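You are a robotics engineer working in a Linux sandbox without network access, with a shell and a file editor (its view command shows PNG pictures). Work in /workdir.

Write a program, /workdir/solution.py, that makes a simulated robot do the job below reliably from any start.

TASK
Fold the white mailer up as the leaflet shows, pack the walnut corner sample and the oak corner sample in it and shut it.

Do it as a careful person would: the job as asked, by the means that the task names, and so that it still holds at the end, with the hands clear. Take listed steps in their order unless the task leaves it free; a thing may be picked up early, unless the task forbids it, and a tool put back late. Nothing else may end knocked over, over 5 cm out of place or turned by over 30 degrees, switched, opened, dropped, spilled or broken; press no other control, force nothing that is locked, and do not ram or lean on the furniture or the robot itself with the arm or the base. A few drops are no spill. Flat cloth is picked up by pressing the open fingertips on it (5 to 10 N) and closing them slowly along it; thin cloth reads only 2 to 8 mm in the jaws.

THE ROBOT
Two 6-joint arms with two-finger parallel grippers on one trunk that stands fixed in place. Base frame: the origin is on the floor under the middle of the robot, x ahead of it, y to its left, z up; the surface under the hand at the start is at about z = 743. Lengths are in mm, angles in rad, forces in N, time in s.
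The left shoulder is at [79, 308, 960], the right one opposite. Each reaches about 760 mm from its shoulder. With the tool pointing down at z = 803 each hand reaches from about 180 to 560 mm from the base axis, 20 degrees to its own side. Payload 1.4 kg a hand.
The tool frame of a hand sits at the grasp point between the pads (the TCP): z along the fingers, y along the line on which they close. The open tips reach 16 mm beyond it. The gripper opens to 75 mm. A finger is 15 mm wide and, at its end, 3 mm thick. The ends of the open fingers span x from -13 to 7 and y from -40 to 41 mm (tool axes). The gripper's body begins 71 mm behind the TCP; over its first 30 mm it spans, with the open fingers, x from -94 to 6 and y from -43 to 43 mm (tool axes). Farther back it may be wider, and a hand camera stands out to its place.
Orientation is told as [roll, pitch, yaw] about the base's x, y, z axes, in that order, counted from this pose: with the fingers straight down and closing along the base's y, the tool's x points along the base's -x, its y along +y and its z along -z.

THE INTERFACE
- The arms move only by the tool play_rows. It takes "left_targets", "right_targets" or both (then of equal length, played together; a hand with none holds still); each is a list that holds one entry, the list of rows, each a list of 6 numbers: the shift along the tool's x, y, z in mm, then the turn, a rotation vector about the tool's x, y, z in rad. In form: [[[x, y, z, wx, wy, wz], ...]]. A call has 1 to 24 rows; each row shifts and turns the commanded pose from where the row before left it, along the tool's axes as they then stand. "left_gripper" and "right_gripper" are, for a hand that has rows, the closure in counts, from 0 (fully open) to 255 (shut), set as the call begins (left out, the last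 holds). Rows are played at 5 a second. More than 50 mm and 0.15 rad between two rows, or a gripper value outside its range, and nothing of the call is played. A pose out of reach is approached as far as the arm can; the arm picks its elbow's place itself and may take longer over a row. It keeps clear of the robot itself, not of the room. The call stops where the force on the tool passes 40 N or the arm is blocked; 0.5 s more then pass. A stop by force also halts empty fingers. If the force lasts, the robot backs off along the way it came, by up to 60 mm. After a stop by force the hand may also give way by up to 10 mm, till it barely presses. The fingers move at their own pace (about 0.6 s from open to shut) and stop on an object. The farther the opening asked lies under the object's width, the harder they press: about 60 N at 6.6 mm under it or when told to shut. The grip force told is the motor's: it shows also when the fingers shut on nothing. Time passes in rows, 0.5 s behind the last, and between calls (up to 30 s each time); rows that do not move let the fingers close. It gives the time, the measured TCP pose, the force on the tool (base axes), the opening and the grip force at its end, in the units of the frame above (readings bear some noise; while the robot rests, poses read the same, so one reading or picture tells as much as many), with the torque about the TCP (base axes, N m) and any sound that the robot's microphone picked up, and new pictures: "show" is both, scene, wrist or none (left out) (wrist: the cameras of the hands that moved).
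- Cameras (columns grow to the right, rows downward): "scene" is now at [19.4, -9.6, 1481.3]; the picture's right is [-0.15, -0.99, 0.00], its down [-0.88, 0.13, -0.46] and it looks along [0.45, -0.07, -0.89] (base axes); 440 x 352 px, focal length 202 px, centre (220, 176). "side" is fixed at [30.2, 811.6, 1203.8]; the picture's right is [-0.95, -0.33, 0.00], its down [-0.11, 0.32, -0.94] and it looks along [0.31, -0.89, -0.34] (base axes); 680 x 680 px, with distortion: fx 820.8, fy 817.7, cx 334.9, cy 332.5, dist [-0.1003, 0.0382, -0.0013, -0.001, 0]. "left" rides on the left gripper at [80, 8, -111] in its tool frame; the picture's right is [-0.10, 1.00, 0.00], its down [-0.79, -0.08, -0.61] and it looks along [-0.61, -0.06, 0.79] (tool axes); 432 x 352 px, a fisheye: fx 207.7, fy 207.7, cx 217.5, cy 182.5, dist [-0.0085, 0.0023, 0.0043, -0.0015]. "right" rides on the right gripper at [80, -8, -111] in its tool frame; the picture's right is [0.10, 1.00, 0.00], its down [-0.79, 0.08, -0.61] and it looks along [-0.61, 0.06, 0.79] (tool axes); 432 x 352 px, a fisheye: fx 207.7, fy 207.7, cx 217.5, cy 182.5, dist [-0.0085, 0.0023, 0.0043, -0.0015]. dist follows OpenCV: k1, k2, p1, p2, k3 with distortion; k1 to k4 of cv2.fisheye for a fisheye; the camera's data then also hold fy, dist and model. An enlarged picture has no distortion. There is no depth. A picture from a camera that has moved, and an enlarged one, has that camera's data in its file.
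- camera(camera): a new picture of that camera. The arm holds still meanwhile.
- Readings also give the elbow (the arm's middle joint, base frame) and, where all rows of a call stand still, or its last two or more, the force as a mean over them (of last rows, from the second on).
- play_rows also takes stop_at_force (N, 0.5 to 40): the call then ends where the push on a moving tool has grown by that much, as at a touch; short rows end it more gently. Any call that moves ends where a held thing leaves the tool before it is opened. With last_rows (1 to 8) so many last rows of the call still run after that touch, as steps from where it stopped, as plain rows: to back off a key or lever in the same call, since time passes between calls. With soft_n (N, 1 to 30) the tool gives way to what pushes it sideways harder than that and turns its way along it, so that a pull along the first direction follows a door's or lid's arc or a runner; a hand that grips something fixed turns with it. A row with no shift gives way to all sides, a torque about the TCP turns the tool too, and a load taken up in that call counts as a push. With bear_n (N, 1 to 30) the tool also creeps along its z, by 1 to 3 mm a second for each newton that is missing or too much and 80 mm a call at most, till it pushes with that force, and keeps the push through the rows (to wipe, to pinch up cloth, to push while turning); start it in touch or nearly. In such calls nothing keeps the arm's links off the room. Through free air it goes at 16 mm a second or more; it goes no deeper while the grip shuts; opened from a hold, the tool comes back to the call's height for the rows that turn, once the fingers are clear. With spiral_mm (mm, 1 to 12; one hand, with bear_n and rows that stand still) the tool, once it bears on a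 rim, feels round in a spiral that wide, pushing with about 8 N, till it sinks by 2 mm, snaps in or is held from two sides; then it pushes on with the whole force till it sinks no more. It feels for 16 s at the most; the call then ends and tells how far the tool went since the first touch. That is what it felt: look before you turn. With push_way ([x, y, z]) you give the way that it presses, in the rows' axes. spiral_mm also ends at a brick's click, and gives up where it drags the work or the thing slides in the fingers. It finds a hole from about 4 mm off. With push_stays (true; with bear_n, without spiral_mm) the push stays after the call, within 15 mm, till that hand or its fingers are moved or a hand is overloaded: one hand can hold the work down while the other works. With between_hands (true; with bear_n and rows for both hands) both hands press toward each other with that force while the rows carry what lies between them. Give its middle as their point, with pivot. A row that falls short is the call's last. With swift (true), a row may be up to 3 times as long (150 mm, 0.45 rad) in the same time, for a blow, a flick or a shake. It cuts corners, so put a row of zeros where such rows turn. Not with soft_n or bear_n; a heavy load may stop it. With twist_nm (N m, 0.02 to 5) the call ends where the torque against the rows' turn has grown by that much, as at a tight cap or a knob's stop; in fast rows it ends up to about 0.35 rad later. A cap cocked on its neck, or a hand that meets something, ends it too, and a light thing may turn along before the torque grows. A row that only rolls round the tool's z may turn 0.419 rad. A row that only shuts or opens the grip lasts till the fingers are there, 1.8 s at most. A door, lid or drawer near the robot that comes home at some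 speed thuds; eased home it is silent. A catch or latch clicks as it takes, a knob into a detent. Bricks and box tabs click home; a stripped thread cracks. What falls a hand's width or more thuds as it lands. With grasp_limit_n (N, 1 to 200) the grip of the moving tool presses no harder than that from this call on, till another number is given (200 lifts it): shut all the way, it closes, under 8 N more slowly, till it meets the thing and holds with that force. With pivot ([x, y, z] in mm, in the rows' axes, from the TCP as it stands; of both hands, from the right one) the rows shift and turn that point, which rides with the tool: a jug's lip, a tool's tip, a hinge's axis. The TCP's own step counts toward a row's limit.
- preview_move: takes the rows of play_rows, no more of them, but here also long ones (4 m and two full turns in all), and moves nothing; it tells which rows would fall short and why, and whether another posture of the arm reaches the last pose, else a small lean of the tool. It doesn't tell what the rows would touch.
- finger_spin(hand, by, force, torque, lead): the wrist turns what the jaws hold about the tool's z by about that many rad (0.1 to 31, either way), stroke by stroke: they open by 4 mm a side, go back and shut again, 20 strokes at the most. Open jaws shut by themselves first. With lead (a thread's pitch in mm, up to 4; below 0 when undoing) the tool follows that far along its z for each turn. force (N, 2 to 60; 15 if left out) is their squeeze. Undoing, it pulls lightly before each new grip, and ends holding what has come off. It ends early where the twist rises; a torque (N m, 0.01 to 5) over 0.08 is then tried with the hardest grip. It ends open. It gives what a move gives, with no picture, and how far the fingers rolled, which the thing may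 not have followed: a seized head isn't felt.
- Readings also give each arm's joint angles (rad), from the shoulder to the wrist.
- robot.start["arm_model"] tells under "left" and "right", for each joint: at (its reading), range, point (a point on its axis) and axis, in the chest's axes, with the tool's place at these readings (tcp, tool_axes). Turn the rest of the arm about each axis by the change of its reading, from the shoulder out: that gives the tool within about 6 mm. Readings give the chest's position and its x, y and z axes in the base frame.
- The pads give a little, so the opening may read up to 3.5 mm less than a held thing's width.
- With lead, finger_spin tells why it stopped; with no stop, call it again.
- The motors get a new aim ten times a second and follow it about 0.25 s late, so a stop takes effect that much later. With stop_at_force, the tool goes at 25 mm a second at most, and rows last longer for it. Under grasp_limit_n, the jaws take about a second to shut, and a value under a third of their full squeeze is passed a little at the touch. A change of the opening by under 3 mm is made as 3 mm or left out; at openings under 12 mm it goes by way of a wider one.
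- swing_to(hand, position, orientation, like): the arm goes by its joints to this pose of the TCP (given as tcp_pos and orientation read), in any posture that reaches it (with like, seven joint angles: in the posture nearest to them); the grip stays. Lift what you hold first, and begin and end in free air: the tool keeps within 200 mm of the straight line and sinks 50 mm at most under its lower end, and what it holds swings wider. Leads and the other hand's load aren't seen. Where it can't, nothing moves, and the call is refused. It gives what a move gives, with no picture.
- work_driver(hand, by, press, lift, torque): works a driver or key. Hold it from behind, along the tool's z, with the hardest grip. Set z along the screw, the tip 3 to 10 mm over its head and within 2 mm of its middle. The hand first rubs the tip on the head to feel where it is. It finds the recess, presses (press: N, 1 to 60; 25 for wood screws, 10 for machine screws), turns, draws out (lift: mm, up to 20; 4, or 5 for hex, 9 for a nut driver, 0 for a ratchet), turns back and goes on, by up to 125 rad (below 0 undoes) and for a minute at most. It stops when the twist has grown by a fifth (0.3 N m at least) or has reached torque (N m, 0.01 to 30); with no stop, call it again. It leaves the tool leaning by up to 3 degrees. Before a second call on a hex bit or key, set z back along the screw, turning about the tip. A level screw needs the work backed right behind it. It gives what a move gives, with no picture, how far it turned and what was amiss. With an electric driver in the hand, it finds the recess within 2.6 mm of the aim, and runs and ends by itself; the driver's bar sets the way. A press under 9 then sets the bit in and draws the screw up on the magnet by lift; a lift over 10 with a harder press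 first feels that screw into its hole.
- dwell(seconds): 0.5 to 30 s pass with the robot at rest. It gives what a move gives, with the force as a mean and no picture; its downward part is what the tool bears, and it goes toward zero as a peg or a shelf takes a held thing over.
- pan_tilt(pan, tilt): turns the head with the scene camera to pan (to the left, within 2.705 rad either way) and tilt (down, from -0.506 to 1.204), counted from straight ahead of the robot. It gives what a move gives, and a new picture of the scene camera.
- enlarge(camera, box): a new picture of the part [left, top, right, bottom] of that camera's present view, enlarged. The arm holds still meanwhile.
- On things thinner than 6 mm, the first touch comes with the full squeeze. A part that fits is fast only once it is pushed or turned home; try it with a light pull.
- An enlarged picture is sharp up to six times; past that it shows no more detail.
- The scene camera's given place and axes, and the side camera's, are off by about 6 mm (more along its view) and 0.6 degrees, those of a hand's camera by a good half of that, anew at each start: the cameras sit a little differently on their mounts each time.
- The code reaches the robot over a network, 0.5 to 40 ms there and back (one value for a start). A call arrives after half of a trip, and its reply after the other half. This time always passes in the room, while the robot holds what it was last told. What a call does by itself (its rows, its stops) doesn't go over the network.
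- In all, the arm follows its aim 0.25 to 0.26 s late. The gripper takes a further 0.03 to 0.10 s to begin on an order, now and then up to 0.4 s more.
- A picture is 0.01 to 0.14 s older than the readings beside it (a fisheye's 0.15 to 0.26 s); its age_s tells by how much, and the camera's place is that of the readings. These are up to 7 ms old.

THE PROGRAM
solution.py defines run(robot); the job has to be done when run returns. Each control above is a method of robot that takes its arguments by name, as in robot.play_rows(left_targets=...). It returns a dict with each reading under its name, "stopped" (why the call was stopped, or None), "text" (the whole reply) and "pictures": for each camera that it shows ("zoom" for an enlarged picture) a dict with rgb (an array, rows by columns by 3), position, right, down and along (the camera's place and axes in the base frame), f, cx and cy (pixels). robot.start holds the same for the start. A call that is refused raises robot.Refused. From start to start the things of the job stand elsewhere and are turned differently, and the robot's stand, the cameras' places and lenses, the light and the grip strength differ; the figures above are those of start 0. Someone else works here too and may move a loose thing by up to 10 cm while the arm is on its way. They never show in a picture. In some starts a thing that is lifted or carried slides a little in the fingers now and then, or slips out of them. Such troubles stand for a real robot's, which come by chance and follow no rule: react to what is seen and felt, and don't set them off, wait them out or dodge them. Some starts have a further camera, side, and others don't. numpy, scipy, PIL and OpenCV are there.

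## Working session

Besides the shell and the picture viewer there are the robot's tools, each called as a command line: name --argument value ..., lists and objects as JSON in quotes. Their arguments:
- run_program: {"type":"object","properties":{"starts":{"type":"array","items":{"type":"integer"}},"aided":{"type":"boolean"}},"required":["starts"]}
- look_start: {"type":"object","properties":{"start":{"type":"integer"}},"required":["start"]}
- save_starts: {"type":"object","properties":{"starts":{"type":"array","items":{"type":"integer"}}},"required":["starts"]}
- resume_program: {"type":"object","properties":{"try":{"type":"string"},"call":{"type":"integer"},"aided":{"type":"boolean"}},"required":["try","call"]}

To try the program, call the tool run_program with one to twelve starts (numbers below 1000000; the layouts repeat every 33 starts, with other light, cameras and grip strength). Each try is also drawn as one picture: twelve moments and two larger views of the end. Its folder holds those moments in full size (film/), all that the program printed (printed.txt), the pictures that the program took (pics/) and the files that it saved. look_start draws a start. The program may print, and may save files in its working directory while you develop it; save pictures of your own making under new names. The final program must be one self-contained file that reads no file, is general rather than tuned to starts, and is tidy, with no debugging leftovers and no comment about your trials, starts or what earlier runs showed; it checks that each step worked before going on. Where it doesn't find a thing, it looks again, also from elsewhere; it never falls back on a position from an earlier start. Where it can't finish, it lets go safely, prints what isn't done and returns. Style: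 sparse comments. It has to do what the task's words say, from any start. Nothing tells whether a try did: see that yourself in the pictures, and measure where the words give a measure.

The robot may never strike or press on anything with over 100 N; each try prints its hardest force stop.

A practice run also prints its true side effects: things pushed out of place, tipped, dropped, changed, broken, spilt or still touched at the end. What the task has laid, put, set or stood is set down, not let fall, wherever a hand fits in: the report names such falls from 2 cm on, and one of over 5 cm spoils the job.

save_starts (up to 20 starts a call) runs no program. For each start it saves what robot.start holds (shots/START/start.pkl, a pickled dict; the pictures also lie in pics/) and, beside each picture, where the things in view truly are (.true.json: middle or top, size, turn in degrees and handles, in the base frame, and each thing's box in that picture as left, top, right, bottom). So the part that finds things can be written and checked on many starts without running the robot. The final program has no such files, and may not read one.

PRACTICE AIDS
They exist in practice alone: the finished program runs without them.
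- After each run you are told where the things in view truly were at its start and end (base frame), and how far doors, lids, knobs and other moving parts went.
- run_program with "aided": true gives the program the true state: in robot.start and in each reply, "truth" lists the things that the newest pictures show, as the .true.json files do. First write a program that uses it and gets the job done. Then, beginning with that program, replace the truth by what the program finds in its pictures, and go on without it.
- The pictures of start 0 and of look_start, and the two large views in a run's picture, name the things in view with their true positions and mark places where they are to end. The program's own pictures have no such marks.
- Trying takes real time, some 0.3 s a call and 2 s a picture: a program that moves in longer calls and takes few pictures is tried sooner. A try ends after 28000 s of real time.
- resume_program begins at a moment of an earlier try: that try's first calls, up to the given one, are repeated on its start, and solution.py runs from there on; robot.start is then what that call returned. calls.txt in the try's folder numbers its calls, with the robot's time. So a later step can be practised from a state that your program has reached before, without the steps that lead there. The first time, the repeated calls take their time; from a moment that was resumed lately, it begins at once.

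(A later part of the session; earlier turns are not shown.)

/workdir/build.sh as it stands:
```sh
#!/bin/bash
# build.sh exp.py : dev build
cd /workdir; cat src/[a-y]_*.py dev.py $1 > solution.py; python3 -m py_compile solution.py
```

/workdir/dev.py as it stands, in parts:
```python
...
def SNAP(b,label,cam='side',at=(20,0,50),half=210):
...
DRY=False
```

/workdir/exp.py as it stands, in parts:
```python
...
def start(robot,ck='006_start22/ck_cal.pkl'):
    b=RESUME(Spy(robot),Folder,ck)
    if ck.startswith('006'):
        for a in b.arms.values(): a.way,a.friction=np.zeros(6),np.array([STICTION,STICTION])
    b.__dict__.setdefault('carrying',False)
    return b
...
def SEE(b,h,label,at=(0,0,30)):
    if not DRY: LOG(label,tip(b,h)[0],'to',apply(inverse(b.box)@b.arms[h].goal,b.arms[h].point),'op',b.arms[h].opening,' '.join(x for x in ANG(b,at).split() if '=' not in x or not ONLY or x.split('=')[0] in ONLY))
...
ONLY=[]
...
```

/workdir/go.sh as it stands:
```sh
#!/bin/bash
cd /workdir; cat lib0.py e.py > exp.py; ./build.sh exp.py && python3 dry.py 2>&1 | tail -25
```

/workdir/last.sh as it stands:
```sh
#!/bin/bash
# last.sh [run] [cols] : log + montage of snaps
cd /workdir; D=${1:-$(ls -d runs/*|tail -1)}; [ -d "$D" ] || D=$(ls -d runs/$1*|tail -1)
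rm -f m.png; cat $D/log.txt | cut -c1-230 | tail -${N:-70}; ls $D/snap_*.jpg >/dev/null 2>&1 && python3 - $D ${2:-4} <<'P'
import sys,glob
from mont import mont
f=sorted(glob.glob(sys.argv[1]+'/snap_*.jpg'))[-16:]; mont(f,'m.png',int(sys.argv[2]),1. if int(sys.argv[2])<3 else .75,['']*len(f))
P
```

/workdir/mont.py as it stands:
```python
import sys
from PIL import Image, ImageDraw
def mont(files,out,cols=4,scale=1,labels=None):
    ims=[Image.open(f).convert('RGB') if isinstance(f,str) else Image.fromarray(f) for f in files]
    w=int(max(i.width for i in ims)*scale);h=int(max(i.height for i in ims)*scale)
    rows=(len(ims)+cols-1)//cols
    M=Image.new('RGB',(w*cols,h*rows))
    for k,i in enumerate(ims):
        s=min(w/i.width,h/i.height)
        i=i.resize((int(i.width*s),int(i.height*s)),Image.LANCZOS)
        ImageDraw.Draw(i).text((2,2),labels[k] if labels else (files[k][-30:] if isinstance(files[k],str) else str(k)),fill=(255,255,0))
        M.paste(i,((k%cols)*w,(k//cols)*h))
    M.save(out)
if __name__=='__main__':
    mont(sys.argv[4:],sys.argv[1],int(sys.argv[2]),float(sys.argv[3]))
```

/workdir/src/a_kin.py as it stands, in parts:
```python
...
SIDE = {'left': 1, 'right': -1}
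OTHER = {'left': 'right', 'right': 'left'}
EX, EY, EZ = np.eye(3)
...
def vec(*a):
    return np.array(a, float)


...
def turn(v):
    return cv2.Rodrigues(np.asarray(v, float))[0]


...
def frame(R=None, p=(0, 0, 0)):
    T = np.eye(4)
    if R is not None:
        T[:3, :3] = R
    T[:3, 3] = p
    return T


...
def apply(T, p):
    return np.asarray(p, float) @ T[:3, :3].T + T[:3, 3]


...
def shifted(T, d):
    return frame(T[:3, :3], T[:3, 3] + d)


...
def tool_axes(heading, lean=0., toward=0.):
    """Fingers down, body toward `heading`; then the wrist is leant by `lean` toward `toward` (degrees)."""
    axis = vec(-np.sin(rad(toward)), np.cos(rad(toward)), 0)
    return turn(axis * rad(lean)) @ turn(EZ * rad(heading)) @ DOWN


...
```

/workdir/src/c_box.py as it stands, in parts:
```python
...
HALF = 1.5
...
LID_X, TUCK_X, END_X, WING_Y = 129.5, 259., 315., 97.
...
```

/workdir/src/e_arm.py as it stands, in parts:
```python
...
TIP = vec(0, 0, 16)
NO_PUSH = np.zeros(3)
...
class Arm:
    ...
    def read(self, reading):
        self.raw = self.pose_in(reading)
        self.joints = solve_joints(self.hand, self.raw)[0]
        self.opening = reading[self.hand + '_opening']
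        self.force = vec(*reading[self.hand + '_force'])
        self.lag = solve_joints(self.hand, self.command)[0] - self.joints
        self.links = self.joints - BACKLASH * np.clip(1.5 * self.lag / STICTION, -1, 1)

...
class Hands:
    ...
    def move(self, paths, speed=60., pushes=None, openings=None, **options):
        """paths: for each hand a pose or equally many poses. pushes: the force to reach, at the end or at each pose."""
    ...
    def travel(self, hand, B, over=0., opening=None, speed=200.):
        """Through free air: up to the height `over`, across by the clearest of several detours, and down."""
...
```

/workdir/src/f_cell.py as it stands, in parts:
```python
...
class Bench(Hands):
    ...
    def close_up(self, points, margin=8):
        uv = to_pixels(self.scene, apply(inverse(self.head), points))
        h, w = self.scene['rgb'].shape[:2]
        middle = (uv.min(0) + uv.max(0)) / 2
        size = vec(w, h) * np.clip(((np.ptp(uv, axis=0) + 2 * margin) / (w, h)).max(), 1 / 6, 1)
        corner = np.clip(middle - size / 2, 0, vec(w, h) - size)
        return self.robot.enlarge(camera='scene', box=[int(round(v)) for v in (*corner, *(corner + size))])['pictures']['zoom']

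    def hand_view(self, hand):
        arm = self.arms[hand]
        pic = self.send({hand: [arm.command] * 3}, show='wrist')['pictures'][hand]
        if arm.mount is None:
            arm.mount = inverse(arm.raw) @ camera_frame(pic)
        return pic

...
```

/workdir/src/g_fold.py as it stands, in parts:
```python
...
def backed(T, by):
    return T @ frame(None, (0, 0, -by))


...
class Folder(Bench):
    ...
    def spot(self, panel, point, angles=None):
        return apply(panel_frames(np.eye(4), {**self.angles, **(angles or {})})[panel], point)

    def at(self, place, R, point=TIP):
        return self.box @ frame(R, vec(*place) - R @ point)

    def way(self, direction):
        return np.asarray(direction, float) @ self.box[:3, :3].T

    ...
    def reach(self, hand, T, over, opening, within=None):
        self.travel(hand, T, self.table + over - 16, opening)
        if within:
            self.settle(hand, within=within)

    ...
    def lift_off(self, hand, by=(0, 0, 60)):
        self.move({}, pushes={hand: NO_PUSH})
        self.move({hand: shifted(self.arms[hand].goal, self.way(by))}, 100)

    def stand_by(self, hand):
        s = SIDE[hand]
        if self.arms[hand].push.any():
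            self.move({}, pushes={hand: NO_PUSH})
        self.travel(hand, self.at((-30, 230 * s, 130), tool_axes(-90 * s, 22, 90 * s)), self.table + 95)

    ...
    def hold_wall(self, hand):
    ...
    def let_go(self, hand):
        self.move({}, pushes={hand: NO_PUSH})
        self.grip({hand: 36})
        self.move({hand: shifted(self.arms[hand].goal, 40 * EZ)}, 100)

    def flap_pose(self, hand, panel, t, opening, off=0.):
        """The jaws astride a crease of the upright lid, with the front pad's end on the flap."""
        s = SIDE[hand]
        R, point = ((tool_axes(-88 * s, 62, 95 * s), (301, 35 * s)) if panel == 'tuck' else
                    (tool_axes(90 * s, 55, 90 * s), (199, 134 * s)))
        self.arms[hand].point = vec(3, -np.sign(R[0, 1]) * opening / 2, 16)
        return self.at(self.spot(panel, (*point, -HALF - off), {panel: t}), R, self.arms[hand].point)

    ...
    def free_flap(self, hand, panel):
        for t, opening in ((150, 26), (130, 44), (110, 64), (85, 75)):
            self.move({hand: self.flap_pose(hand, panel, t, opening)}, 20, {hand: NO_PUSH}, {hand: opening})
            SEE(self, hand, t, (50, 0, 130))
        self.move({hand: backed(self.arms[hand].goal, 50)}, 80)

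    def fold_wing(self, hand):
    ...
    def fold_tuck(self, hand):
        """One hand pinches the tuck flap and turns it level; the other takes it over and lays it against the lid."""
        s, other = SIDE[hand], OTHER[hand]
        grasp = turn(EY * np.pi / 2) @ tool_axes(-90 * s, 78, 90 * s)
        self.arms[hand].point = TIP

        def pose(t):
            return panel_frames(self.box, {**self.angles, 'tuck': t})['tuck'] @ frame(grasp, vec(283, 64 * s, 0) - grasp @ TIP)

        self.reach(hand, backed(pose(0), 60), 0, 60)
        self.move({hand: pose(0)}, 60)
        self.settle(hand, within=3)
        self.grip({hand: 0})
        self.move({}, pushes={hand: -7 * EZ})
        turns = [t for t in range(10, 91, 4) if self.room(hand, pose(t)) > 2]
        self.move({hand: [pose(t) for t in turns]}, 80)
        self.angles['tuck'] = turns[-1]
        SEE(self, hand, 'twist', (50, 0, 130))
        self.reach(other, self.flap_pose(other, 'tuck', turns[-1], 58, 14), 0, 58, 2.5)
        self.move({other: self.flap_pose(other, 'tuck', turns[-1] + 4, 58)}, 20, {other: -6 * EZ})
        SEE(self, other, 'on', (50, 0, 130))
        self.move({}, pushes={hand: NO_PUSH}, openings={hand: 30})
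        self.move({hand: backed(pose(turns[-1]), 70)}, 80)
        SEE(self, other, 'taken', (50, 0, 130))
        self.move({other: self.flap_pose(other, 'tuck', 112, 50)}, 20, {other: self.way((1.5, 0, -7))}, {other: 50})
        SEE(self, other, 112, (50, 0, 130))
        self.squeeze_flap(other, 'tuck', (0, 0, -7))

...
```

```bash
cd /workdir && N=50 ./last.sh
```

```text
[505] 130 [ 37.5  79.1 122.6] to [ 38.9  74.4 132.9] op 33.8 (419,29,0) t0 Lwing=122 lid=-2 tuck=104
[507] 150 [ 48.2  72.4 123.5] to [ 48.4  65.7 132.8] op 23.2 (419,29,0) t0 Lwing=142 lid=-1 tuck=104
[509] 175 [ 62.3  71.4 124.6] to [ 63.5  60.3 132.6] op 5.3 (419,29,0) t0 Lwing=172 tuck=104
[511] 150 [ 45.7  67.2 122.8] to [ 48.4  65.7 132.8] op 25.5 (419,29,0) t0 Lwing=143 lid=-1 tuck=104
[513] 130 [ 34.9  74.  121.9] to [ 38.9  74.4 132.9] op 43.7 (419,29,0) t0 Lwing=126 lid=-1 tuck=104
[515] 110 [ 31.2  86.5 125.7] to [ 33.   85.8 133. ] op 63.8 (419,29,0) t0 Lwing=109 lid=-1 tuck=104
[517] 85 [ 28.1 101.2 126. ] to [ 31.5 101.7 133. ] op 74.9 (419,29,0) t0 Lwing=91 lid=-1 tuck=104
[525] look  (419,29,0) t0 Linner=87 Lwing=91 Louter=90 Ltop=93 lid=-1 Rbe=90 Rfe=90 Rinner=96 Rwing=91 Router=90 Rtop=84 tuck=104
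[526] SNAP 1ready
[535] on [ 53.4  21.8 169.2] to [ 56.4  18.  184.5] op 30.0 (419,29,1) t0 Lwing=91 lid=1 Rwing=91 tuck=129
[537] 14.32 [ 28.1  23.3 165. ] to [ 27.8  18.  174.8] op 26.6 (416,30,1) t0 Lwing=91 lid=11 Rwing=91 tuck=132
[539] 29.55 [ 10.1  23.  156.5] to [  1.2  18.  158.1] op 27.7 (412,30,1) t0 Lwing=91 lid=19 Rwing=91 tuck=132
[541] 44.77 [-13.3  22.6 140.6] to [-19.4  18.  135.4] op 32.3 (412,30,1) t0 Lwing=91 lid=34 Rwing=91 tuck=126
[543] 60.0 [-38.2  20.4 103.2] to [-32.9  18.  108.8] op 36.5 (412,30,1) t0 Lwing=91 lid=60 Rwing=91 tuck=123
[545] 66.0 [-41.8  20.7  91.1] to [-36.1  18.   97.7] op 37.6 (412,30,1) t0 Lwing=91 lid=67 Rwing=91 tuck=123
[547] 72.0 [-41.1  16.8  89. ] to [-39.3  18.   89.7] op 36.5 (414,25,2) t0 Lwing=91 lid=69 Rwing=91 tuck=126
[549] 80.0 [-41.4  11.   86.7] to [-42.6  18.   78.6] op 36.9 (417,21,2) t0 Lwing=91 lid=71 Rwing=91 tuck=122
[551] 90.0 [-38.1   6.7  82.4] to [-45.4  18.   64.1] op 38.0 (422,17,4) t1 Lwing=91 lid=76 Rwing=91 tuck=115
[553] home [-40.2   6.8  79. ] to [-45.4  18.   64.1] op 38.4 (422,17,4) t1 Lwing=91 lid=77 Rwing=91 tuck=113
[554] SNAP 1shut
[558] look  (422,17,4) t0 back=91 front=90 Linner=87 Lwing=91 Louter=90 Ltop=93 lid=67 Rfe=90 Rwing=91 Router=90 Rtop=84 tuck=103
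[562] look  (422,17,4) t0 front=90 Linner=87 Lwing=91 Ltop=93 lid=51 Rbe=90 Rfe=90 Rinner=96 Rwing=91 Router=90 Rtop=84 tuck=103
[563] SNAP 1free
[566] look  (422,17,4) t0 front=90 Linner=87 Lwing=91 Ltop=93 lid=51 Rbe=90 Rfe=90 Rinner=96 Rwing=91 Router=90 Rtop=84 tuck=103
```

View /workdir/m.png

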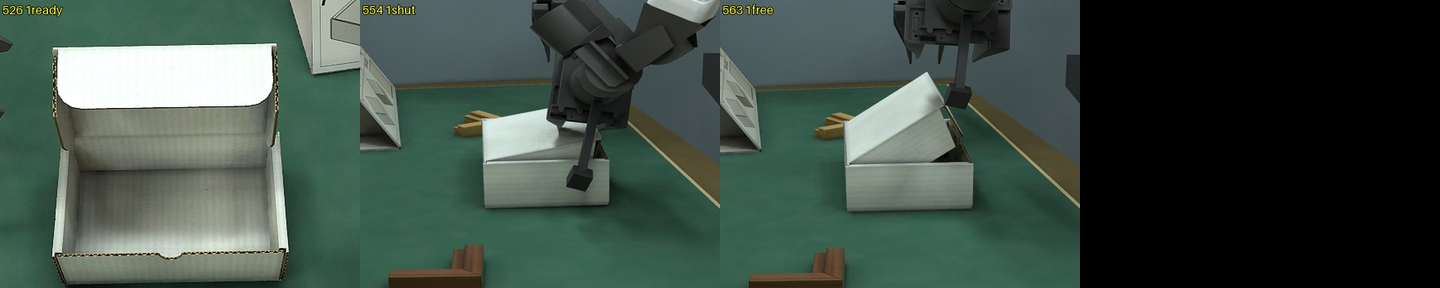

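```bash
cd /workdir && cat > e.py <<'E'
def run(robot):
    b=start(robot,'089_start22/ck_566.pkl'); ONLY.extend('lid tuck Rwing Lwing front'.split())
    Rm=tool_axes(90,25,-120); b.arms[R].point=TIP
    pose=lambda t,off=0:b.at(b.spot('lid',(238,0,-2-off),{'lid':t}),Rm)
    b.lift_off(L,(0,100,10))
    b.reach(R,pose(51,15),170,0,3)
    for t in (58,66,72,80,90,93):
        b.move({R:pose(t)},30,{R:-2*EZ}); SEE(b,R,t,(0,0,60))
    b.move({},pushes={R:-8*EZ}); SEE(b,R,'home',(0,0,60));  SNAP(b,'1shut','side',(0,0,60))
    b.move({},pushes={R:NO_PUSH}); b.move({R:pose(70)},10); b.lift_off(R,(0,0,70)); b.look(); SNAP(b,'1free','side',(0,0,60))
    b.robot.dwell(seconds=20); b.look(); SNAP(b,'1free','scene',(0,0,60),160)
E
./go.sh
```

```text
dry ok
```

resume_program --try "089_start22" --call 566 --aided true

```text
start 22: the program ran to its end; ended at 812 s after 32 calls; force stops 0; side effects: none; picture: runs/090_start22/film.png
truly, at the start (base frame, mm): white mailer middle [394.0, 32.0, 758.0], turned -81.0 degrees; walnut corner sample middle [514.0, 326.0, 766.0], turned -88.0 degrees; white mailer inside top [398.0, 32.0, 759.0], turned -81.0 degrees; oak corner sample middle [520.0, -260.0, 766.0], turned -50.0 degrees; white mailer left front ear middle [277.0, 150.0, 758.0], turned to -0.0 degrees (shut 90.0, open 0.0); white mailer left outer wall middle [372.0, 170.0, 758.0], turned to 0.0 degrees (shut 90.0, open 0.0); white mailer left wall top middle [366.0, 204.0, 758.0], turned to -0.0 degrees (shut 90.0, open 0.0); white mailer left inner wall middle [361.0, 238.0, 758.0], turned to -0.0 degrees (shut 90.0, open 0.0); white mailer front wall middle [297.0, 16.0, 758.0], turned to 0.0 degrees (shut 90.0, open 0.0); white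 mailer left back ear middle [468.0, 180.0, 758.0], turned to 0.0 degrees (shut 90.0, open 0.0); white mailer back wall middle [491.0, 47.0, 758.0], turned to 0.0 degrees (shut 90.0, open 0.0); white mailer right front ear middle [320.0, -117.0, 758.0], turned to -0.0 degrees (shut 90.0, open 0.0); white mailer left lid wing middle [568.0, 182.0, 758.0], turned to 0.0 degrees (shut 90.0, open 0.0); white mailer right outer wall middle [416.0, -106.0, 758.0], turned to 0.0 degrees (shut 90.0, open 0.0); white mailer lid middle [586.0, 63.0, 758.0], turned to -0.0 degrees (shut 90.0, open 0.0); packing work board middle [523.0, -49.0, 752.0], turned -81.0 degrees
truly, at the end (base frame, mm): white mailer middle [423.0, 17.0, 758.0], turned -86.0 degrees; walnut corner sample middle [514.0, 326.0, 766.0], turned -88.0 degrees; white mailer inside top [427.0, 18.0, 759.0], turned -86.0 degrees; oak corner sample middle [522.0, -250.0, 766.0], turned -53.0 degrees; white mailer tuck flap middle [369.0, 14.0, 863.0], turned to 103.2 degrees (shut 90.0, open 0.0); white mailer lid middle [433.0, 18.0, 855.0], turned to 56.7 degrees (shut 90.0, open 0.0); white mailer left lid wing middle [412.0, 113.0, 836.0], turned to 91.1 degrees (shut 90.0, open 0.0); white mailer left wall top middle [415.0, 122.0, 821.0], turned to 92.7 degrees (shut 90.0, open 0.0); white mailer right lid wing middle [426.0, -79.0, 836.0], turned to 91.0 degrees (shut 90.0, open 0.0); white mailer front wall middle [356.0, 13.0, 789.0], turned to 89.5 degrees (shut 90.0, open 0.0); white mailer right wall top middle [430.0, -88.0, 821.0], turned to 83.8 degrees (shut 90.0, open 0.0); white mailer left outer wall middle [415.0, 126.0, 790.0], turned to 89.6 degrees (shut 90.0, open 0.0); white mailer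 left inner wall middle [415.0, 118.0, 790.0], turned to 86.6 degrees (shut 90.0, open 0.0); white mailer right front ear middle [393.0, -90.0, 788.0], turned to 89.6 degrees (shut 90.0, open 0.0); white mailer right inner wall middle [430.0, -84.0, 791.0], turned to 95.5 degrees (shut 90.0, open 0.0); white mailer back wall middle [488.0, 22.0, 790.0], turned to 91.2 degrees (shut 90.0, open 0.0)
truly, parts that move: white mailer left front ear turns from 90 (shut) to 0 (open) degrees: -0 at the start, -0 to -0 on the way, -0 at the end; white mailer left outer wall turns from 90 (shut) to 0 (open) degrees: 0 at the start, 0 to 89.6 on the way, 89.6 at the end; white mailer left wall top turns from 90 (shut) to 0 (open) degrees: -0 at the start, -0 to 92.8 on the way, 92.7 at the end; white mailer left inner wall turns from 90 (shut) to 0 (open) degrees: -0 at the start, -0 to 86.6 on the way, 86.6 at the end; white mailer front wall turns from 90 (shut) to 0 (open) degrees: 0 at the start, 0 to 89.9 on the way, 89.5 at the end; white mailer left back ear turns from 90 (shut) to 0 (open) degrees: 0 at the start, 0 to 0 on the way, 0 at the end; white mailer back wall turns from 90 (shut) to 0 (open) degrees: 0 at the start, 0 to 91.3 on the way, 91.2 at the end; white mailer right front ear turns from 90 (shut) to 0 (open) degrees: -0 at the start, -0 to 89.6 on the way, 89.6 at the end
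```

```bash
cd /workdir && N=50 ./last.sh
```

```text
[574] 58 [-29.7  -4.5 114.5] to [-27.   -0.  120.3] op 0.0 (422,17,4) t0 front=90 Lwing=91 lid=62 Rwing=91 tuck=103
[576] 66 [-35.2  -4.5 103.2] to [-34.1  -0.  106.9] op 0.0 (422,17,4) t0 front=90 Lwing=91 lid=68 Rwing=91 tuck=103
[578] 72 [-37.7  -4.5  96.5] to [-38.1  -0.   96.3] op 0.0 (422,17,4) t0 front=90 Lwing=91 lid=72 Rwing=91 tuck=103
[580] 80 [-41.7  -4.4  77.7] to [-41.7  -0.   81.6] op 0.0 (422,17,4) t0 front=90 Lwing=91 lid=82 Rwing=91 tuck=103
[582] 90 [-42.8  -4.6  60.4] to [-43.3  -0.   62.7] op 0.0 (422,17,4) t0 front=90 Lwing=91 lid=91 Rwing=91 tuck=103
[584] 93 [-42.7  -5.   59. ] to [-43.2  -0.   57. ] op 0.0 (422,17,4) t0 front=90 Lwing=91 lid=92 Rwing=91 tuck=103
[586] home [-42.7  -5.1  57.8] to [-43.2  -0.   57. ] op 0.0 (422,17,4) t0 front=90 Lwing=91 lid=92 Rwing=91 tuck=103
[587] SNAP 1shut
[593] look  (423,17,4) t0 back=91 front=90 Linner=87 Lwing=91 Louter=90 Ltop=93 lid=57 Rinner=96 Rwing=91 Router=90 Rtop=84 tuck=103
[594] SNAP 1free
[597] look  (423,17,4) t0 back=91 front=90 Linner=87 Lwing=91 Louter=90 Ltop=93 lid=57 Rinner=96 Rwing=91 Router=90 Rtop=84 tuck=103
[598] SNAP 1free
```

View /workdir/m.png

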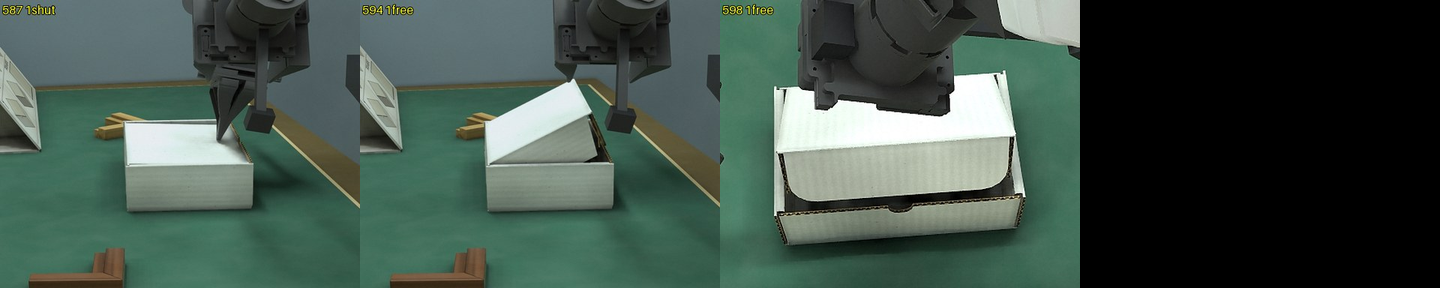

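```bash
cd /workdir
cat > q.py <<'E'
import json,glob,collections,numpy as np
from PIL import Image
C=collections.Counter(); ims=[]
for s in range(33):
    T={}
    for f in glob.glob(f'shots/{s}/pics/*.true.json'):
        d=json.load(open(f)); d=d if isinstance(d,list) else d.get('things',d)
        for t in d: T[t['name']]=t
    C.update(k for k in T if 'mailer' not in k)
    if s==22: print([t for k,t in T.items() if 'sample' in k])
    print(s,[(k[:9],*map(int,t['centre'][:2]),int(t.get('yaw',0))) for k,t in T.items() if 'mailer ' not in k and 'board' not in k and 'centre' in t])
print(C)
E
python3 q.py | tr -d "'" | cut -c1-700
```

```text
0 [(white mai, 316, -66, -81), (walnut co, 552, 163, -167), (oak corne, 503, -417, 8), (shirt mou, 265, 592, -84)]
1 [(white mai, 389, 83, -73), (walnut co, 482, 456, 146), (oak corne, 506, -196, 76), (shirt mou, 212, 703, -76)]
2 [(white mai, 434, -111, -101), (walnut co, 643, 77, 129), (oak corne, 422, -443, -79), (shirt mou, 490, 530, -98)]
3 [(white mai, 444, -123, -95), (walnut co, 709, 222, -22), (oak corne, 451, -505, -139), (shirt mou, 562, 532, -101)]
4 [(white mai, 352, -75, -107), (walnut co, 695, 169, -17), (oak corne, 309, -437, 110), (shirt mou, 521, 585, -104)]
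5 [(white mai, 391, 1, -77), (walnut co, 500, 333, 121), (oak corne, 569, -392, -119)]
6 [(white mai, 435, 68, -78), (walnut co, 651, 472, -16), (oak corne, 603, -327, -133), (shirt mou, 301, 739, -78)]
7 [(white mai, 386, -154, -78), (walnut co, 641, 115, 86), (oak corne, 400, -482, 31), (shirt mou, 457, 517, -98)]
8 [(white mai, 394, -156, -101), (walnut co, 677, 39, 31), (oak corne, 368, -464, 120), (shirt mou, 520, 488, -99)]
9 [(white mai, 387, -180, -107), (walnut co, 680, -23, -30), (oak corne, 428, -482, 68), (shirt mou, 557, 440, -104)]
10 [(white mai, 348, -16, -84), (walnut co, 459, 368, 32), (oak corne, 498, -380, -148)]
11 [(white mai, 345, -38, -95), (walnut co, 519, 238, -71), (oak corne, 381, -440, -103), (shirt mou, 443, 605, -98)]
12 [(white mai, 361, -44, -99), (walnut co, 703, 227, 133), (oak corne, 362, -364, -70)]
13 [(white mai, 356, -58, -87), (walnut co, 615, 225, 23), (oak corne, 417, -401, -123), (shirt mou, 350, 597, -87)]
14 [(white mai, 509, -100, 137), (walnut co, 743, 106, -171), (oak corne, 358, -462, 102), (shirt mou, 561, 552, -103)]
15 [(white mai, 369, 23, -88), (walnut co, 553, 374, -133), (oak corne, 460, -357, 8)]
16 [(white mai, 332, 10, -74), (walnut co, 512, 373, 2), (oak corne, 510, -295, 146)]
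17 [(white mai, 315, -117, -98), (walnut co, 472, 144, 0), (oak corne, 357, -484, -166)]
18 [(white mai, 309, -37, -85), (walnut co, 477, 228, -160), (oak corne, 371, -387, -81)]
19 [(white mai, 346, 83, -81), (walnut co, 447, 436, 119), (oak corne, 484, -266, -152)]
20 [(white mai, 378, -17, -86), (walnut co, 611, 223, 110), (oak corne, 515, -260, -2), (shirt mou, 365, 701, -87)]
21 [(white mai, 437, 242, -49), (walnut co, 477, 590, 65), (oak corne, 615, -68, -18), (shirt mou, -1, 686, -53), (shirt cha, 261, 950, -53)]
[{name: walnut corner sample, centre: [514.0, 326.0, 766.0], size: [80.0, 80.0, 20.0], yaw: -88.0, tilt: 0, foot_top_z: [756.0, 776.0], box: [302, 182, 337, 212]}, {name: oak corner sample, centre: [520.0, -260.0, 766.0], size: [80.0, 80.0, 20.0], yaw: -50.0, tilt: 0, foot_top_z: [756.0, 776.0], box: [59, 194, 93, 221]}]
22 [(white mai, 394, 32, -81), (walnut co, 514, 326, -88), (oak corne, 520, -260, -50)]
23 [(white mai, 437, -105, 16), (walnut co, 615, 252, -164), (oak corne, 455, -456, -176), (shirt mou, 370, 592, -91)]
24 [(white mai, 368, 28, -92), (walnut co, 616, 263, -30), (oak corne, 377, -318, -134), (shirt mou, 357, 699, -92)]
25 [(white mai, 354, 100, -76), (walnut co, 562, 389, 82), (oak corne, 475, -172, 80), (shirt mou, 175, 707, -75), (shirt cha, 519, 849, -75)]
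26 [(white mai, 314, 41, -88), (walnut co, 522, 272, 175), (oak corne, 395, -265, 57), (shirt mou, 291, 729, -87)]
27 [(white mai, 356, -41, -90), (walnut co, 670, 195, -69), (oak corne, 292, -321, 17)]
28 [(white mai, 327, -42, -83), (walnut co, 525, 245, -42), (oak corne, 388, -351, -149)]
29 [(white mai, 360, -127, -95), (walnut co, 583, 202, -33), (oak corne, 458, -401, 82), (shirt mou, 401, 548, -95)]
30 [(white mai, 335, -175, -105), (walnut co, 568, 38, 59), (oak corne, 375, -467, 170), (shirt mou, 465, 453, -104)]
31 [(white mai, 419, 62, -79), (walnut co, 711, 356, 17), (oak corne, 447, -348, -137), (shirt mou, 362, 738, -90)]
32 [(white mai, 311, -15, -90), (walnut co, 554, 204, 0), (oak corne, 440, -424, -88), (shirt mou, 335, 673, -89)]
Counter({walnut corner sample: 33, oak corner sample: 33, packing work board: 22, shirt mount: 22, shirt chart: 2})
```

```bash
cd /workdir && cat > e.py <<'E'
def run(robot):
    b=start(robot,'081_start22/ck_420.pkl')
    if DRY: return
    from PIL import Image
    out={}
    for n,p,h in (('w',(514,326,766),L),('o',(522,-250,766),R)):
        P=apply(b.t0,p); P[2]=b.table+10
        out[n+'h']=(b.close_up(P+np.array([[-55,-55,0],[55,55,0],[55,-55,0],[-55,55,0]]),0),b.head_error)
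        b.travel(h,frame(tool_axes(0,25,180),P+(-10,0,90)),opening=75); pic=b.hand_view(h); out[n+'w']=(pic,b.arms[h].camera)
        for k in 'hw': Image.fromarray(out[n+k][0]['rgb']).resize((480,384),Image.LANCZOS).save(f'snap_{n+k}.jpg')
    pickle.dump(out,open('s.pkl','wb'))
E
./go.sh
```

```text
dry ok
```

resume_program --try "081_start22" --call 420 --aided true

```text
start 22: the program ran to its end; ended at 592 s after 8 calls; force stops 0; side effects: none; picture: runs/091_start22/film.png
truly, at the start (base frame, mm): white mailer middle [394.0, 32.0, 758.0], turned -81.0 degrees; walnut corner sample middle [514.0, 326.0, 766.0], turned -88.0 degrees; white mailer inside top [398.0, 32.0, 759.0], turned -81.0 degrees; oak corner sample middle [520.0, -260.0, 766.0], turned -50.0 degrees; white mailer left front ear middle [277.0, 150.0, 758.0], turned to -0.0 degrees (shut 90.0, open 0.0); white mailer left outer wall middle [372.0, 170.0, 758.0], turned to 0.0 degrees (shut 90.0, open 0.0); white mailer left wall top middle [366.0, 204.0, 758.0], turned to -0.0 degrees (shut 90.0, open 0.0); white mailer left inner wall middle [361.0, 238.0, 758.0], turned to -0.0 degrees (shut 90.0, open 0.0); white mailer front wall middle [297.0, 16.0, 758.0], turned to 0.0 degrees (shut 90.0, open 0.0); white mailer left back ear middle [468.0, 180.0, 758.0], turned to 0.0 degrees (shut 90.0, open 0.0); white mailer back wall middle [491.0, 47.0, 758.0], turned to 0.0 degrees (shut 90.0, open 0.0); white mailer right front ear middle [320.0, -117.0, 758.0], turned to -0.0 degrees (shut 90.0, open 0.0); white mailer left lid wing middle [568.0, 182.0, 758.0], turned to 0.0 degrees (shut 90.0, open 0.0); white mailer right outer wall middle [416.0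, -106.0, 758.0], turned to 0.0 degrees (shut 90.0, open 0.0); white mailer lid middle [586.0, 63.0, 758.0], turned to -0.0 degrees (shut 90.0, open 0.0); packing work board middle [523.0, -49.0, 752.0], turned -81.0 degrees
truly, at the end (base frame, mm): white mailer middle [399.0, 29.0, 758.0], turned -84.0 degrees; walnut corner sample middle [514.0, 326.0, 766.0], turned -88.0 degrees; white mailer inside top [403.0, 29.0, 759.0], turned -84.0 degrees; oak corner sample middle [522.0, -250.0, 766.0], turned -53.0 degrees; white mailer right lid wing middle [481.0, -84.0, 887.0], turned to 1.1 degrees (shut 90.0, open 0.0); white mailer left lid wing middle [452.0, 155.0, 888.0], turned to 9.1 degrees (shut 90.0, open 0.0); white mailer right wall top middle [410.0, -76.0, 821.0], turned to 83.9 degrees (shut 90.0, open 0.0); white mailer right outer wall middle [410.0, -79.0, 790.0], turned to 89.6 degrees (shut 90.0, open 0.0); white mailer right inner wall middle [409.0, -72.0, 791.0], turned to 95.4 degrees (shut 90.0, open 0.0); packing work board middle [523.0, -49.0, 752.0], turned -81.0 degrees; white mailer left wall top middle [388.0, 133.0, 821.0], turned to 92.9 degrees (shut 90.0, open 0.0); white mailer right front ear middle [373.0, -80.0, 789.0], turned to 89.6 degrees (shut 90.0, open 0.0); white mailer left outer wall middle [387.0, 137.0, 790.0], turned to 89.6 degrees (shut 90.0, open 0.0); mailer leaflet middle [738.0, -323.0, 889.0], turned -81.0 degrees; white mailer left inner wall middle [388.0, 130.0, 790.0], turned to 86.5 degrees (shut 90.0, open 0.0); white mailer lid middle [468.0, 36.0, 886.0], turned to -1.5 degrees (shut 90.0, open 0.0)
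truly, parts that move: white mailer left front ear turns from 90 (shut) to 0 (open) degrees: -0 at the start, -0 to -0 on the way, -0 at the end; white mailer left outer wall turns from 90 (shut) to 0 (open) degrees: 0 at the start, 0 to 89.6 on the way, 89.6 at the end; white mailer left wall top turns from 90 (shut) to 0 (open) degrees: -0 at the start, -0 to 92.9 on the way, 92.9 at the end; white mailer left inner wall turns from 90 (shut) to 0 (open) degrees: -0 at the start, -0 to 86.5 on the way, 86.5 at the end; white mailer front wall turns from 90 (shut) to 0 (open) degrees: 0 at the start, 0 to 89.2 on the way, 89.2 at the end; white mailer left back ear turns from 90 (shut) to 0 (open) degrees: 0 at the start, 0 to 0 on the way, 0 at the end; white mailer back wall turns from 90 (shut) to 0 (open) degrees: 0 at the start, 0 to 89.1 on the way, 89.1 at the end; white mailer right front ear turns from 90 (shut) to 0 (open) degrees: -0 at the start, -0 to 89.6 on the way, 89.6 at the end
```

```bash
cd /workdir && N=50 ./last.sh "" 4
```

```text
(no output)
```

View /workdir/m.png

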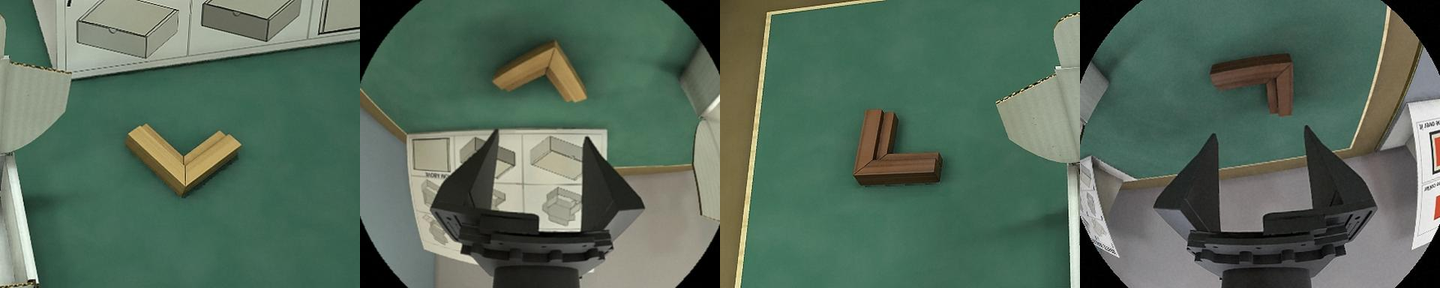

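```bash
cd /workdir
python3 - <<'E'
p='/workdir/src/g_fold.py'; s=open(p).read()
i=s.index("        self.reach(other, self.flap_pose(other, 'tuck', turns[-1], 58, 14)")
s=s[:i]+'''
    def lid_jaws(self, hand, lid, tuck, on_tuck, gap=0.):
        """The jaws astride the edge where lid and tuck flap meet: pose and opening."""
        s, angles = SIDE[hand], {'lid': lid, 'tuck': tuck}
        tips = (self.spot('lid', (TUCK_X - np.interp(lid, (0, 60), (10, 36)), 20 * s, -HALF - gap), angles),
                self.spot('tuck', (TUCK_X + on_tuck, 20 * s, -HALF), angles))
        span = tips[0] - tips[1]
        R = turn(-EY * np.arctan2(span[2], span[0])) @ tool_axes(-87 * s, np.interp(lid, (0, 50), (62, 40)), 95 * s)
        self.arms[hand].point = vec(5, 0, 16)
        return self.at(np.mean(tips, 0), R, self.arms[hand].point), np.linalg.norm(span)

    def take_over(self, hand):
        other, lid, tuck = OTHER[hand], self.angles['lid'], self.angles['tuck']
        T, opening = self.lid_jaws(hand, lid, tuck, 36, 12)
        self.reach(hand, shifted(T, 22 * EZ), 0, opening, 2.5)
        self.move({hand: T}, 20, {hand: -5 * EZ})
        SEE(self, hand, 'on', (50, 0, 130))
        self.move({}, pushes={other: NO_PUSH}, openings={other: 24})
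        self.move({other: backed(self.arms[other].goal, 60)}, 80)
        SEE(self, hand, 'taken', (50, 0, 130))
        self.stand_by(other)

    def shut_lid(self, hand):
        begin = self.angles['lid']
        for lid in np.r_[np.linspace(begin, 60, 5), 69]:
            T, opening = self.lid_jaws(hand, lid, 113, 33)
            self.move({hand: T}, 40, {hand: -np.interp(lid, (0, 60), (5, 2)) * EZ}, {hand: opening})
            SEE(self, hand, lid, (0, 0, 100))
        T, opening = self.lid_jaws(hand, 71, 60, 30)
        self.move({hand: shifted(self.arms[hand].goal, self.way((-10, 0, -4)))}, 15, openings={hand: opening})
        SEE(self, hand, 'let', (0, 0, 60))
        for lid in (78, 90):
            T, _ = self.lid_jaws(hand, lid, 30, 28)
            self.move({hand: T}, 30, {hand: -4 * EZ})
            SEE(self, hand, lid, (0, 0, 60))
        self.move({}, pushes={hand: -7 * EZ})
        SEE(self, hand, 'home', (0, 0, 60))


'''
open(p,'w').write(s)
E
cat > e.py <<'E'
def run(robot):
    b=start(robot,'081_start22/ck_420.pkl'); ONLY.extend('lid tuck Rwing Lwing'.split())
    for h in (R,L):
        b.hold_wall(OTHER[h]); b.look(); b.fold_wing(h); b.free_flap(h,h+' wing'); b.let_go(OTHER[h]); b.stand_by(OTHER[h]); b.angles[h+' wing']=90; b.look()
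    SNAP(b,'1ready','scene',(30,0,110))
    b.fold_tuck(L); b.look(); b.take_over(R);  SNAP(b,'1taken','side',(0,0,90))
    b.shut_lid(R); SNAP(b,'1shut','side',(0,0,60))
    b.lift_off(R,(0,0,70)); b.look(); SNAP(b,'1free','side',(0,0,60))
    b.robot.dwell(seconds=20); b.look()
E
./go.sh
```

```text
TIGHT ['run:1321', 'fold_tuck:1115'] left joint 3 slab 82 board 151 gap 301 [-10.  25. 151. -87. -60.  89.] [ 49.  64. 193.]
TIGHT ['run:1321', 'take_over:1135'] left joint 3 slab 82 board 151 gap 204 [-10.  25. 151. -87. -60.  89.] [ 49.  64. 193.]
TIGHT ['run:1321', 'take_over:1136'] left joint -2 slab 69 board 151 gap 204 [ -1.  23. 156. -89. -69.  90.] [ 40. 108. 194.]
TIGHT ['run:1321', 'take_over:1138', 'stand_by:846', 'travel:671'] left joint -2 slab 66 board 151 gap 236 [  2.  22. 157. -89. -72.  90.] [ 36. 123. 194.]
dry ok
```

resume_program --try "081_start22" --call 420 --aided true

```text
start 22: the program ran to its end; ended at 732 s after 129 calls; force stops 0; side effects: sample mailer flap is still touched; picture: runs/092_start22/film.png
truly, at the start (base frame, mm): white mailer middle [394.0, 32.0, 758.0], turned -81.0 degrees; walnut corner sample middle [514.0, 326.0, 766.0], turned -88.0 degrees; white mailer inside top [398.0, 32.0, 759.0], turned -81.0 degrees; oak corner sample middle [520.0, -260.0, 766.0], turned -50.0 degrees; white mailer left front ear middle [277.0, 150.0, 758.0], turned to -0.0 degrees (shut 90.0, open 0.0); white mailer left outer wall middle [372.0, 170.0, 758.0], turned to 0.0 degrees (shut 90.0, open 0.0); white mailer left wall top middle [366.0, 204.0, 758.0], turned to -0.0 degrees (shut 90.0, open 0.0); white mailer left inner wall middle [361.0, 238.0, 758.0], turned to -0.0 degrees (shut 90.0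, open 0.0); white mailer front wall middle [297.0, 16.0, 758.0], turned to 0.0 degrees (shut 90.0, open 0.0); white mailer left back ear middle [468.0, 180.0, 758.0], turned to 0.0 degrees (shut 90.0, open 0.0); white mailer back wall middle [491.0, 47.0, 758.0], turned to 0.0 degrees (shut 90.0, open 0.0); white mailer right front ear middle [320.0, -117.0, 758.0], turned to -0.0 degrees (shut 90.0, open 0.0); white mailer left lid wing middle [568.0, 182.0, 758.0], turned to 0.0 degrees (shut 90.0, open 0.0); white mailer right outer wall middle [416.0, -106.0, 758.0], turned to 0.0 degrees (shut 90.0, open 0.0); white mailer lid middle [586.0, 63.0, 758.0], turned to -0.0 degrees (shut 90.0, open 0.0); packing work board middle [523.0, -49.0, 752.0], turned -81.0 degrees
truly, at the end (base frame, mm): white mailer middle [391.0, 25.0, 758.0], turned -96.0 degrees; walnut corner sample middle [514.0, 326.0, 766.0], turned -88.0 degrees; white mailer inside top [395.0, 24.0, 759.0], turned -96.0 degrees; oak corner sample middle [522.0, -250.0, 766.0], turned -53.0 degrees; white mailer tuck flap middle [323.0, 32.0, 888.0], turned to 48.6 degrees (shut 90.0, open 0.0); white mailer lid middle [403.0, 23.0, 858.0], turned to 54.0 degrees (shut 90.0, open 0.0); white mailer right lid wing middle [391.0, -96.0, 863.0], turned to -11.5 degrees (shut 90.0, open 0.0); white mailer front wall middle [326.0, 32.0, 789.0], turned to 90.7 degrees (shut 90.0, open 0.0); white mailer right wall top middle [380.0, -80.0, 821.0], turned to 93.7 degrees (shut 90.0, open 0.0); white mailer right front ear middle [344.0, -76.0, 788.0], turned to 89.6 degrees (shut 90.0, open 0.0); white mailer right inner wall middle [380.0, -76.0, 789.0], turned to 85.7 degrees (shut 90.0, open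 0.0); white mailer left lid wing middle [399.0, 122.0, 839.0], turned to 89.3 degrees (shut 90.0, open 0.0); white mailer right outer wall middle [380.0, -83.0, 790.0], turned to 89.6 degrees (shut 90.0, open 0.0); white mailer left wall top middle [403.0, 129.0, 821.0], turned to 92.8 degrees (shut 90.0, open 0.0); white mailer back wall middle [457.0, 18.0, 790.0], turned to 91.2 degrees (shut 90.0, open 0.0); white mailer left outer wall middle [403.0, 133.0, 790.0], turned to 89.6 degrees (shut 90.0, open 0.0)
truly, parts that move: white mailer left front ear turns from 90 (shut) to 0 (open) degrees: -0 at the start, -0 to -0 on the way, -0 at the end; white mailer left outer wall turns from 90 (shut) to 0 (open) degrees: 0 at the start, 0 to 89.6 on the way, 89.6 at the end; white mailer left wall top turns from 90 (shut) to 0 (open) degrees: -0 at the start, -0 to 92.9 on the way, 92.8 at the end; white mailer left inner wall turns from 90 (shut) to 0 (open) degrees: -0 at the start, -0 to 86.6 on the way, 86.6 at the end; white mailer front wall turns from 90 (shut) to 0 (open) degrees: 0 at the start, 0 to 91.3 on the way, 90.7 at the end; white mailer left back ear turns from 90 (shut) to 0 (open) degrees: 0 at the start, 0 to 0 on the way, 0 at the end; white mailer back wall turns from 90 (shut) to 0 (open) degrees: 0 at the start, 0 to 91.2 on the way, 91.2 at the end; white mailer right front ear turns from 90 (shut) to 0 (open) degrees: -0 at the start, -0 to 89.6 on the way, 89.6 at the end
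```

```bash
cd /workdir && N=50 ./last.sh "" 4 | sed 's/ [LR]\(be\|fe\|outer\|inner\|top\)=[0-9]*//g'
```

```text
[432] look  (401,30,6) t0 back=89 front=90 Lwing=9 lid=-1
[438] 130 [ 52.  -79.4 135.6] to [ 40.5 -74.4 133.5] op 34.2 (401,30,6) t2 Lwing=9 lid=11 Rwing=15
[440] 150 [ 59.2 -67.8 139.3] to [ 50.  -65.7 133.1] op 23.2 (401,30,6) t2 Lwing=9 lid=10 Rwing=12
[442] 175 [ 71.4 -61.8 137. ] to [ 65.1 -60.3 132.6] op 0.0 (401,30,6) t1 Lwing=9 lid=4 Rwing=6
[444] 150 [ 57.6 -64.2 136. ] to [ 50.  -65.7 133.1] op 25.8 (400,29,6) t2 Lwing=9 lid=10 Rwing=14
[446] 130 [ 49.1 -73.7 135.3] to [ 40.5 -74.4 133.5] op 43.3 (399,28,5) t2 Lwing=9 lid=11 Rwing=14
[448] 110 [ 43.4 -83.5 137.9] to [ 34.5 -85.8 133.7] op 64.2 (397,27,4) t3 Lwing=9 lid=11 Rwing=12
[450] 85 [  41.5 -100.8  138.4] to [  33.1 -101.7  133.7] op 74.9 (397,26,4) t3 Lwing=9 lid=10 Rwing=10
[458] look  (391,24,1) t0 Lwing=9 lid=2 Rwing=4
[467] look  (393,24,1) t1 back=91 front=90 Lwing=9 lid=1 Rwing=4
[474] 130 [ 35.   80.6 122.6] to [ 34.   74.4 131.6] op 33.8 (394,23,0) t0 Lwing=119 lid=-1
[476] 150 [ 45.7  74.1 122.9] to [ 43.5  65.7 131.9] op 23.2 (395,22,0) t0 Lwing=139
[478] 175 [ 61.4  72.7 123.3] to [ 58.6  60.3 132.3] op 5.3 (394,22,0) t0 Lwing=172
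[480] 150 [ 43.3  68.5 121. ] to [ 43.5  65.7 131.9] op 25.8 (395,21,0) t0 Lwing=141
[482] 130 [ 29.   75.1 120.2] to [ 34.   74.4 131.6] op 43.7 (395,21,0) t0 Lwing=121
[484] 110 [ 24.6  86.1 122.3] to [ 28.1  85.8 131.4] op 63.8 (395,21,0) t0 Lwing=105
[486] 85 [ 22.6 102.1 124.2] to [ 26.6 101.7 131.4] op 74.9 (395,21,0) t0 Lwing=92
[494] look  (395,21,0) t0 back=90 Lwing=92 Rwing=4
[495] SNAP 1ready
[506] twist [ 34.1  64.1 191. ] to [ 40.6  64.  193.9] op 2.3 (393,23,-1) t3 Lwing=92 lid=7 Rwing=4 tuck=82
[508] look  (393,23,-1) t3 back=90 Lwing=92 lid=7 Rwing=4 tuck=83
[515] on [ 37.6 -18.1 187.4] to [ 38.9 -20.  186.6] op 52.8 (393,23,-1) t2 Lwing=92 lid=6 Rwing=4 tuck=84
[518] taken [ 33.5 -19.  179.5] to [ 38.9 -20.  186.6] op 52.8 (398,27,-3) t0 Lwing=89 lid=18 Rwing=4 tuck=74
[520] SNAP 1taken
[522] 7.0 [ 29.  -31.9 159.9] to [ 36.4 -20.  177.4] op 32.7 (386,24,-7) t0 Lwing=89 lid=24 Rwing=4 tuck=48
[524] 20.25 [ 13.3 -29.3 159.3] to [ 11.9 -20.  164.8] op 32.3 (386,24,-7) t2 Lwing=89 lid=29 Rwing=4 tuck=48
[526] 33.5 [ -3.9 -27.4 147.2] to [ -8.3 -20.  147.3] op 35.3 (386,24,-7) t3 Lwing=89 lid=41 Rwing=-1 tuck=48
[528] 46.75 [-20.6 -25.6 127.5] to [-23.6 -20.  126.1] op 38.0 (386,24,-7) t3 Lwing=89 lid=56 Rwing=-9 tuck=48
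[530] 60.0 [-27.6 -25.4 101.1] to [-33.2 -20.  102.4] op 41.0 (386,24,-7) t1 Lwing=89 lid=73 Rwing=-18 tuck=48
[532] 69.0 [-34.7 -25.2  83.4] to [-38.1 -20.   86.4] op 41.0 (386,24,-7) t0 Lwing=89 lid=85 Rwing=-25 tuck=48
[534] let [-42.1 -22.4  86.7] to [-48.1 -20.   82.4] op 58.5 (385,24,-7) t2 Lwing=89 lid=86 Rwing=-26 tuck=46
[536] 78 [-60.5 -24.   75.5] to [-56.5 -20.   82.4] op 58.9 (386,24,-7) t0 Lwing=89 lid=79 Rwing=-21 tuck=46
[538] 90 [-62.  -24.1  57.9] to [-57.9 -20.   56.5] op 58.9 (386,24,-7) t0 Lwing=89 lid=86 Rwing=-25 tuck=53
[540] home [-61.9 -24.3  57. ] to [-57.9 -20.   56.5] op 58.9 (386,24,-7) t0 Lwing=89 lid=86 Rwing=-25 tuck=53
[541] SNAP 1shut
[545] look  (391,25,-6) t0 back=91 front=91 Lwing=89 lid=54 Rwing=-12 tuck=49
[546] SNAP 1free
[549] look  (391,25,-6) t0 back=91 front=91 Lwing=89 lid=54 Rwing=-12 tuck=49
```

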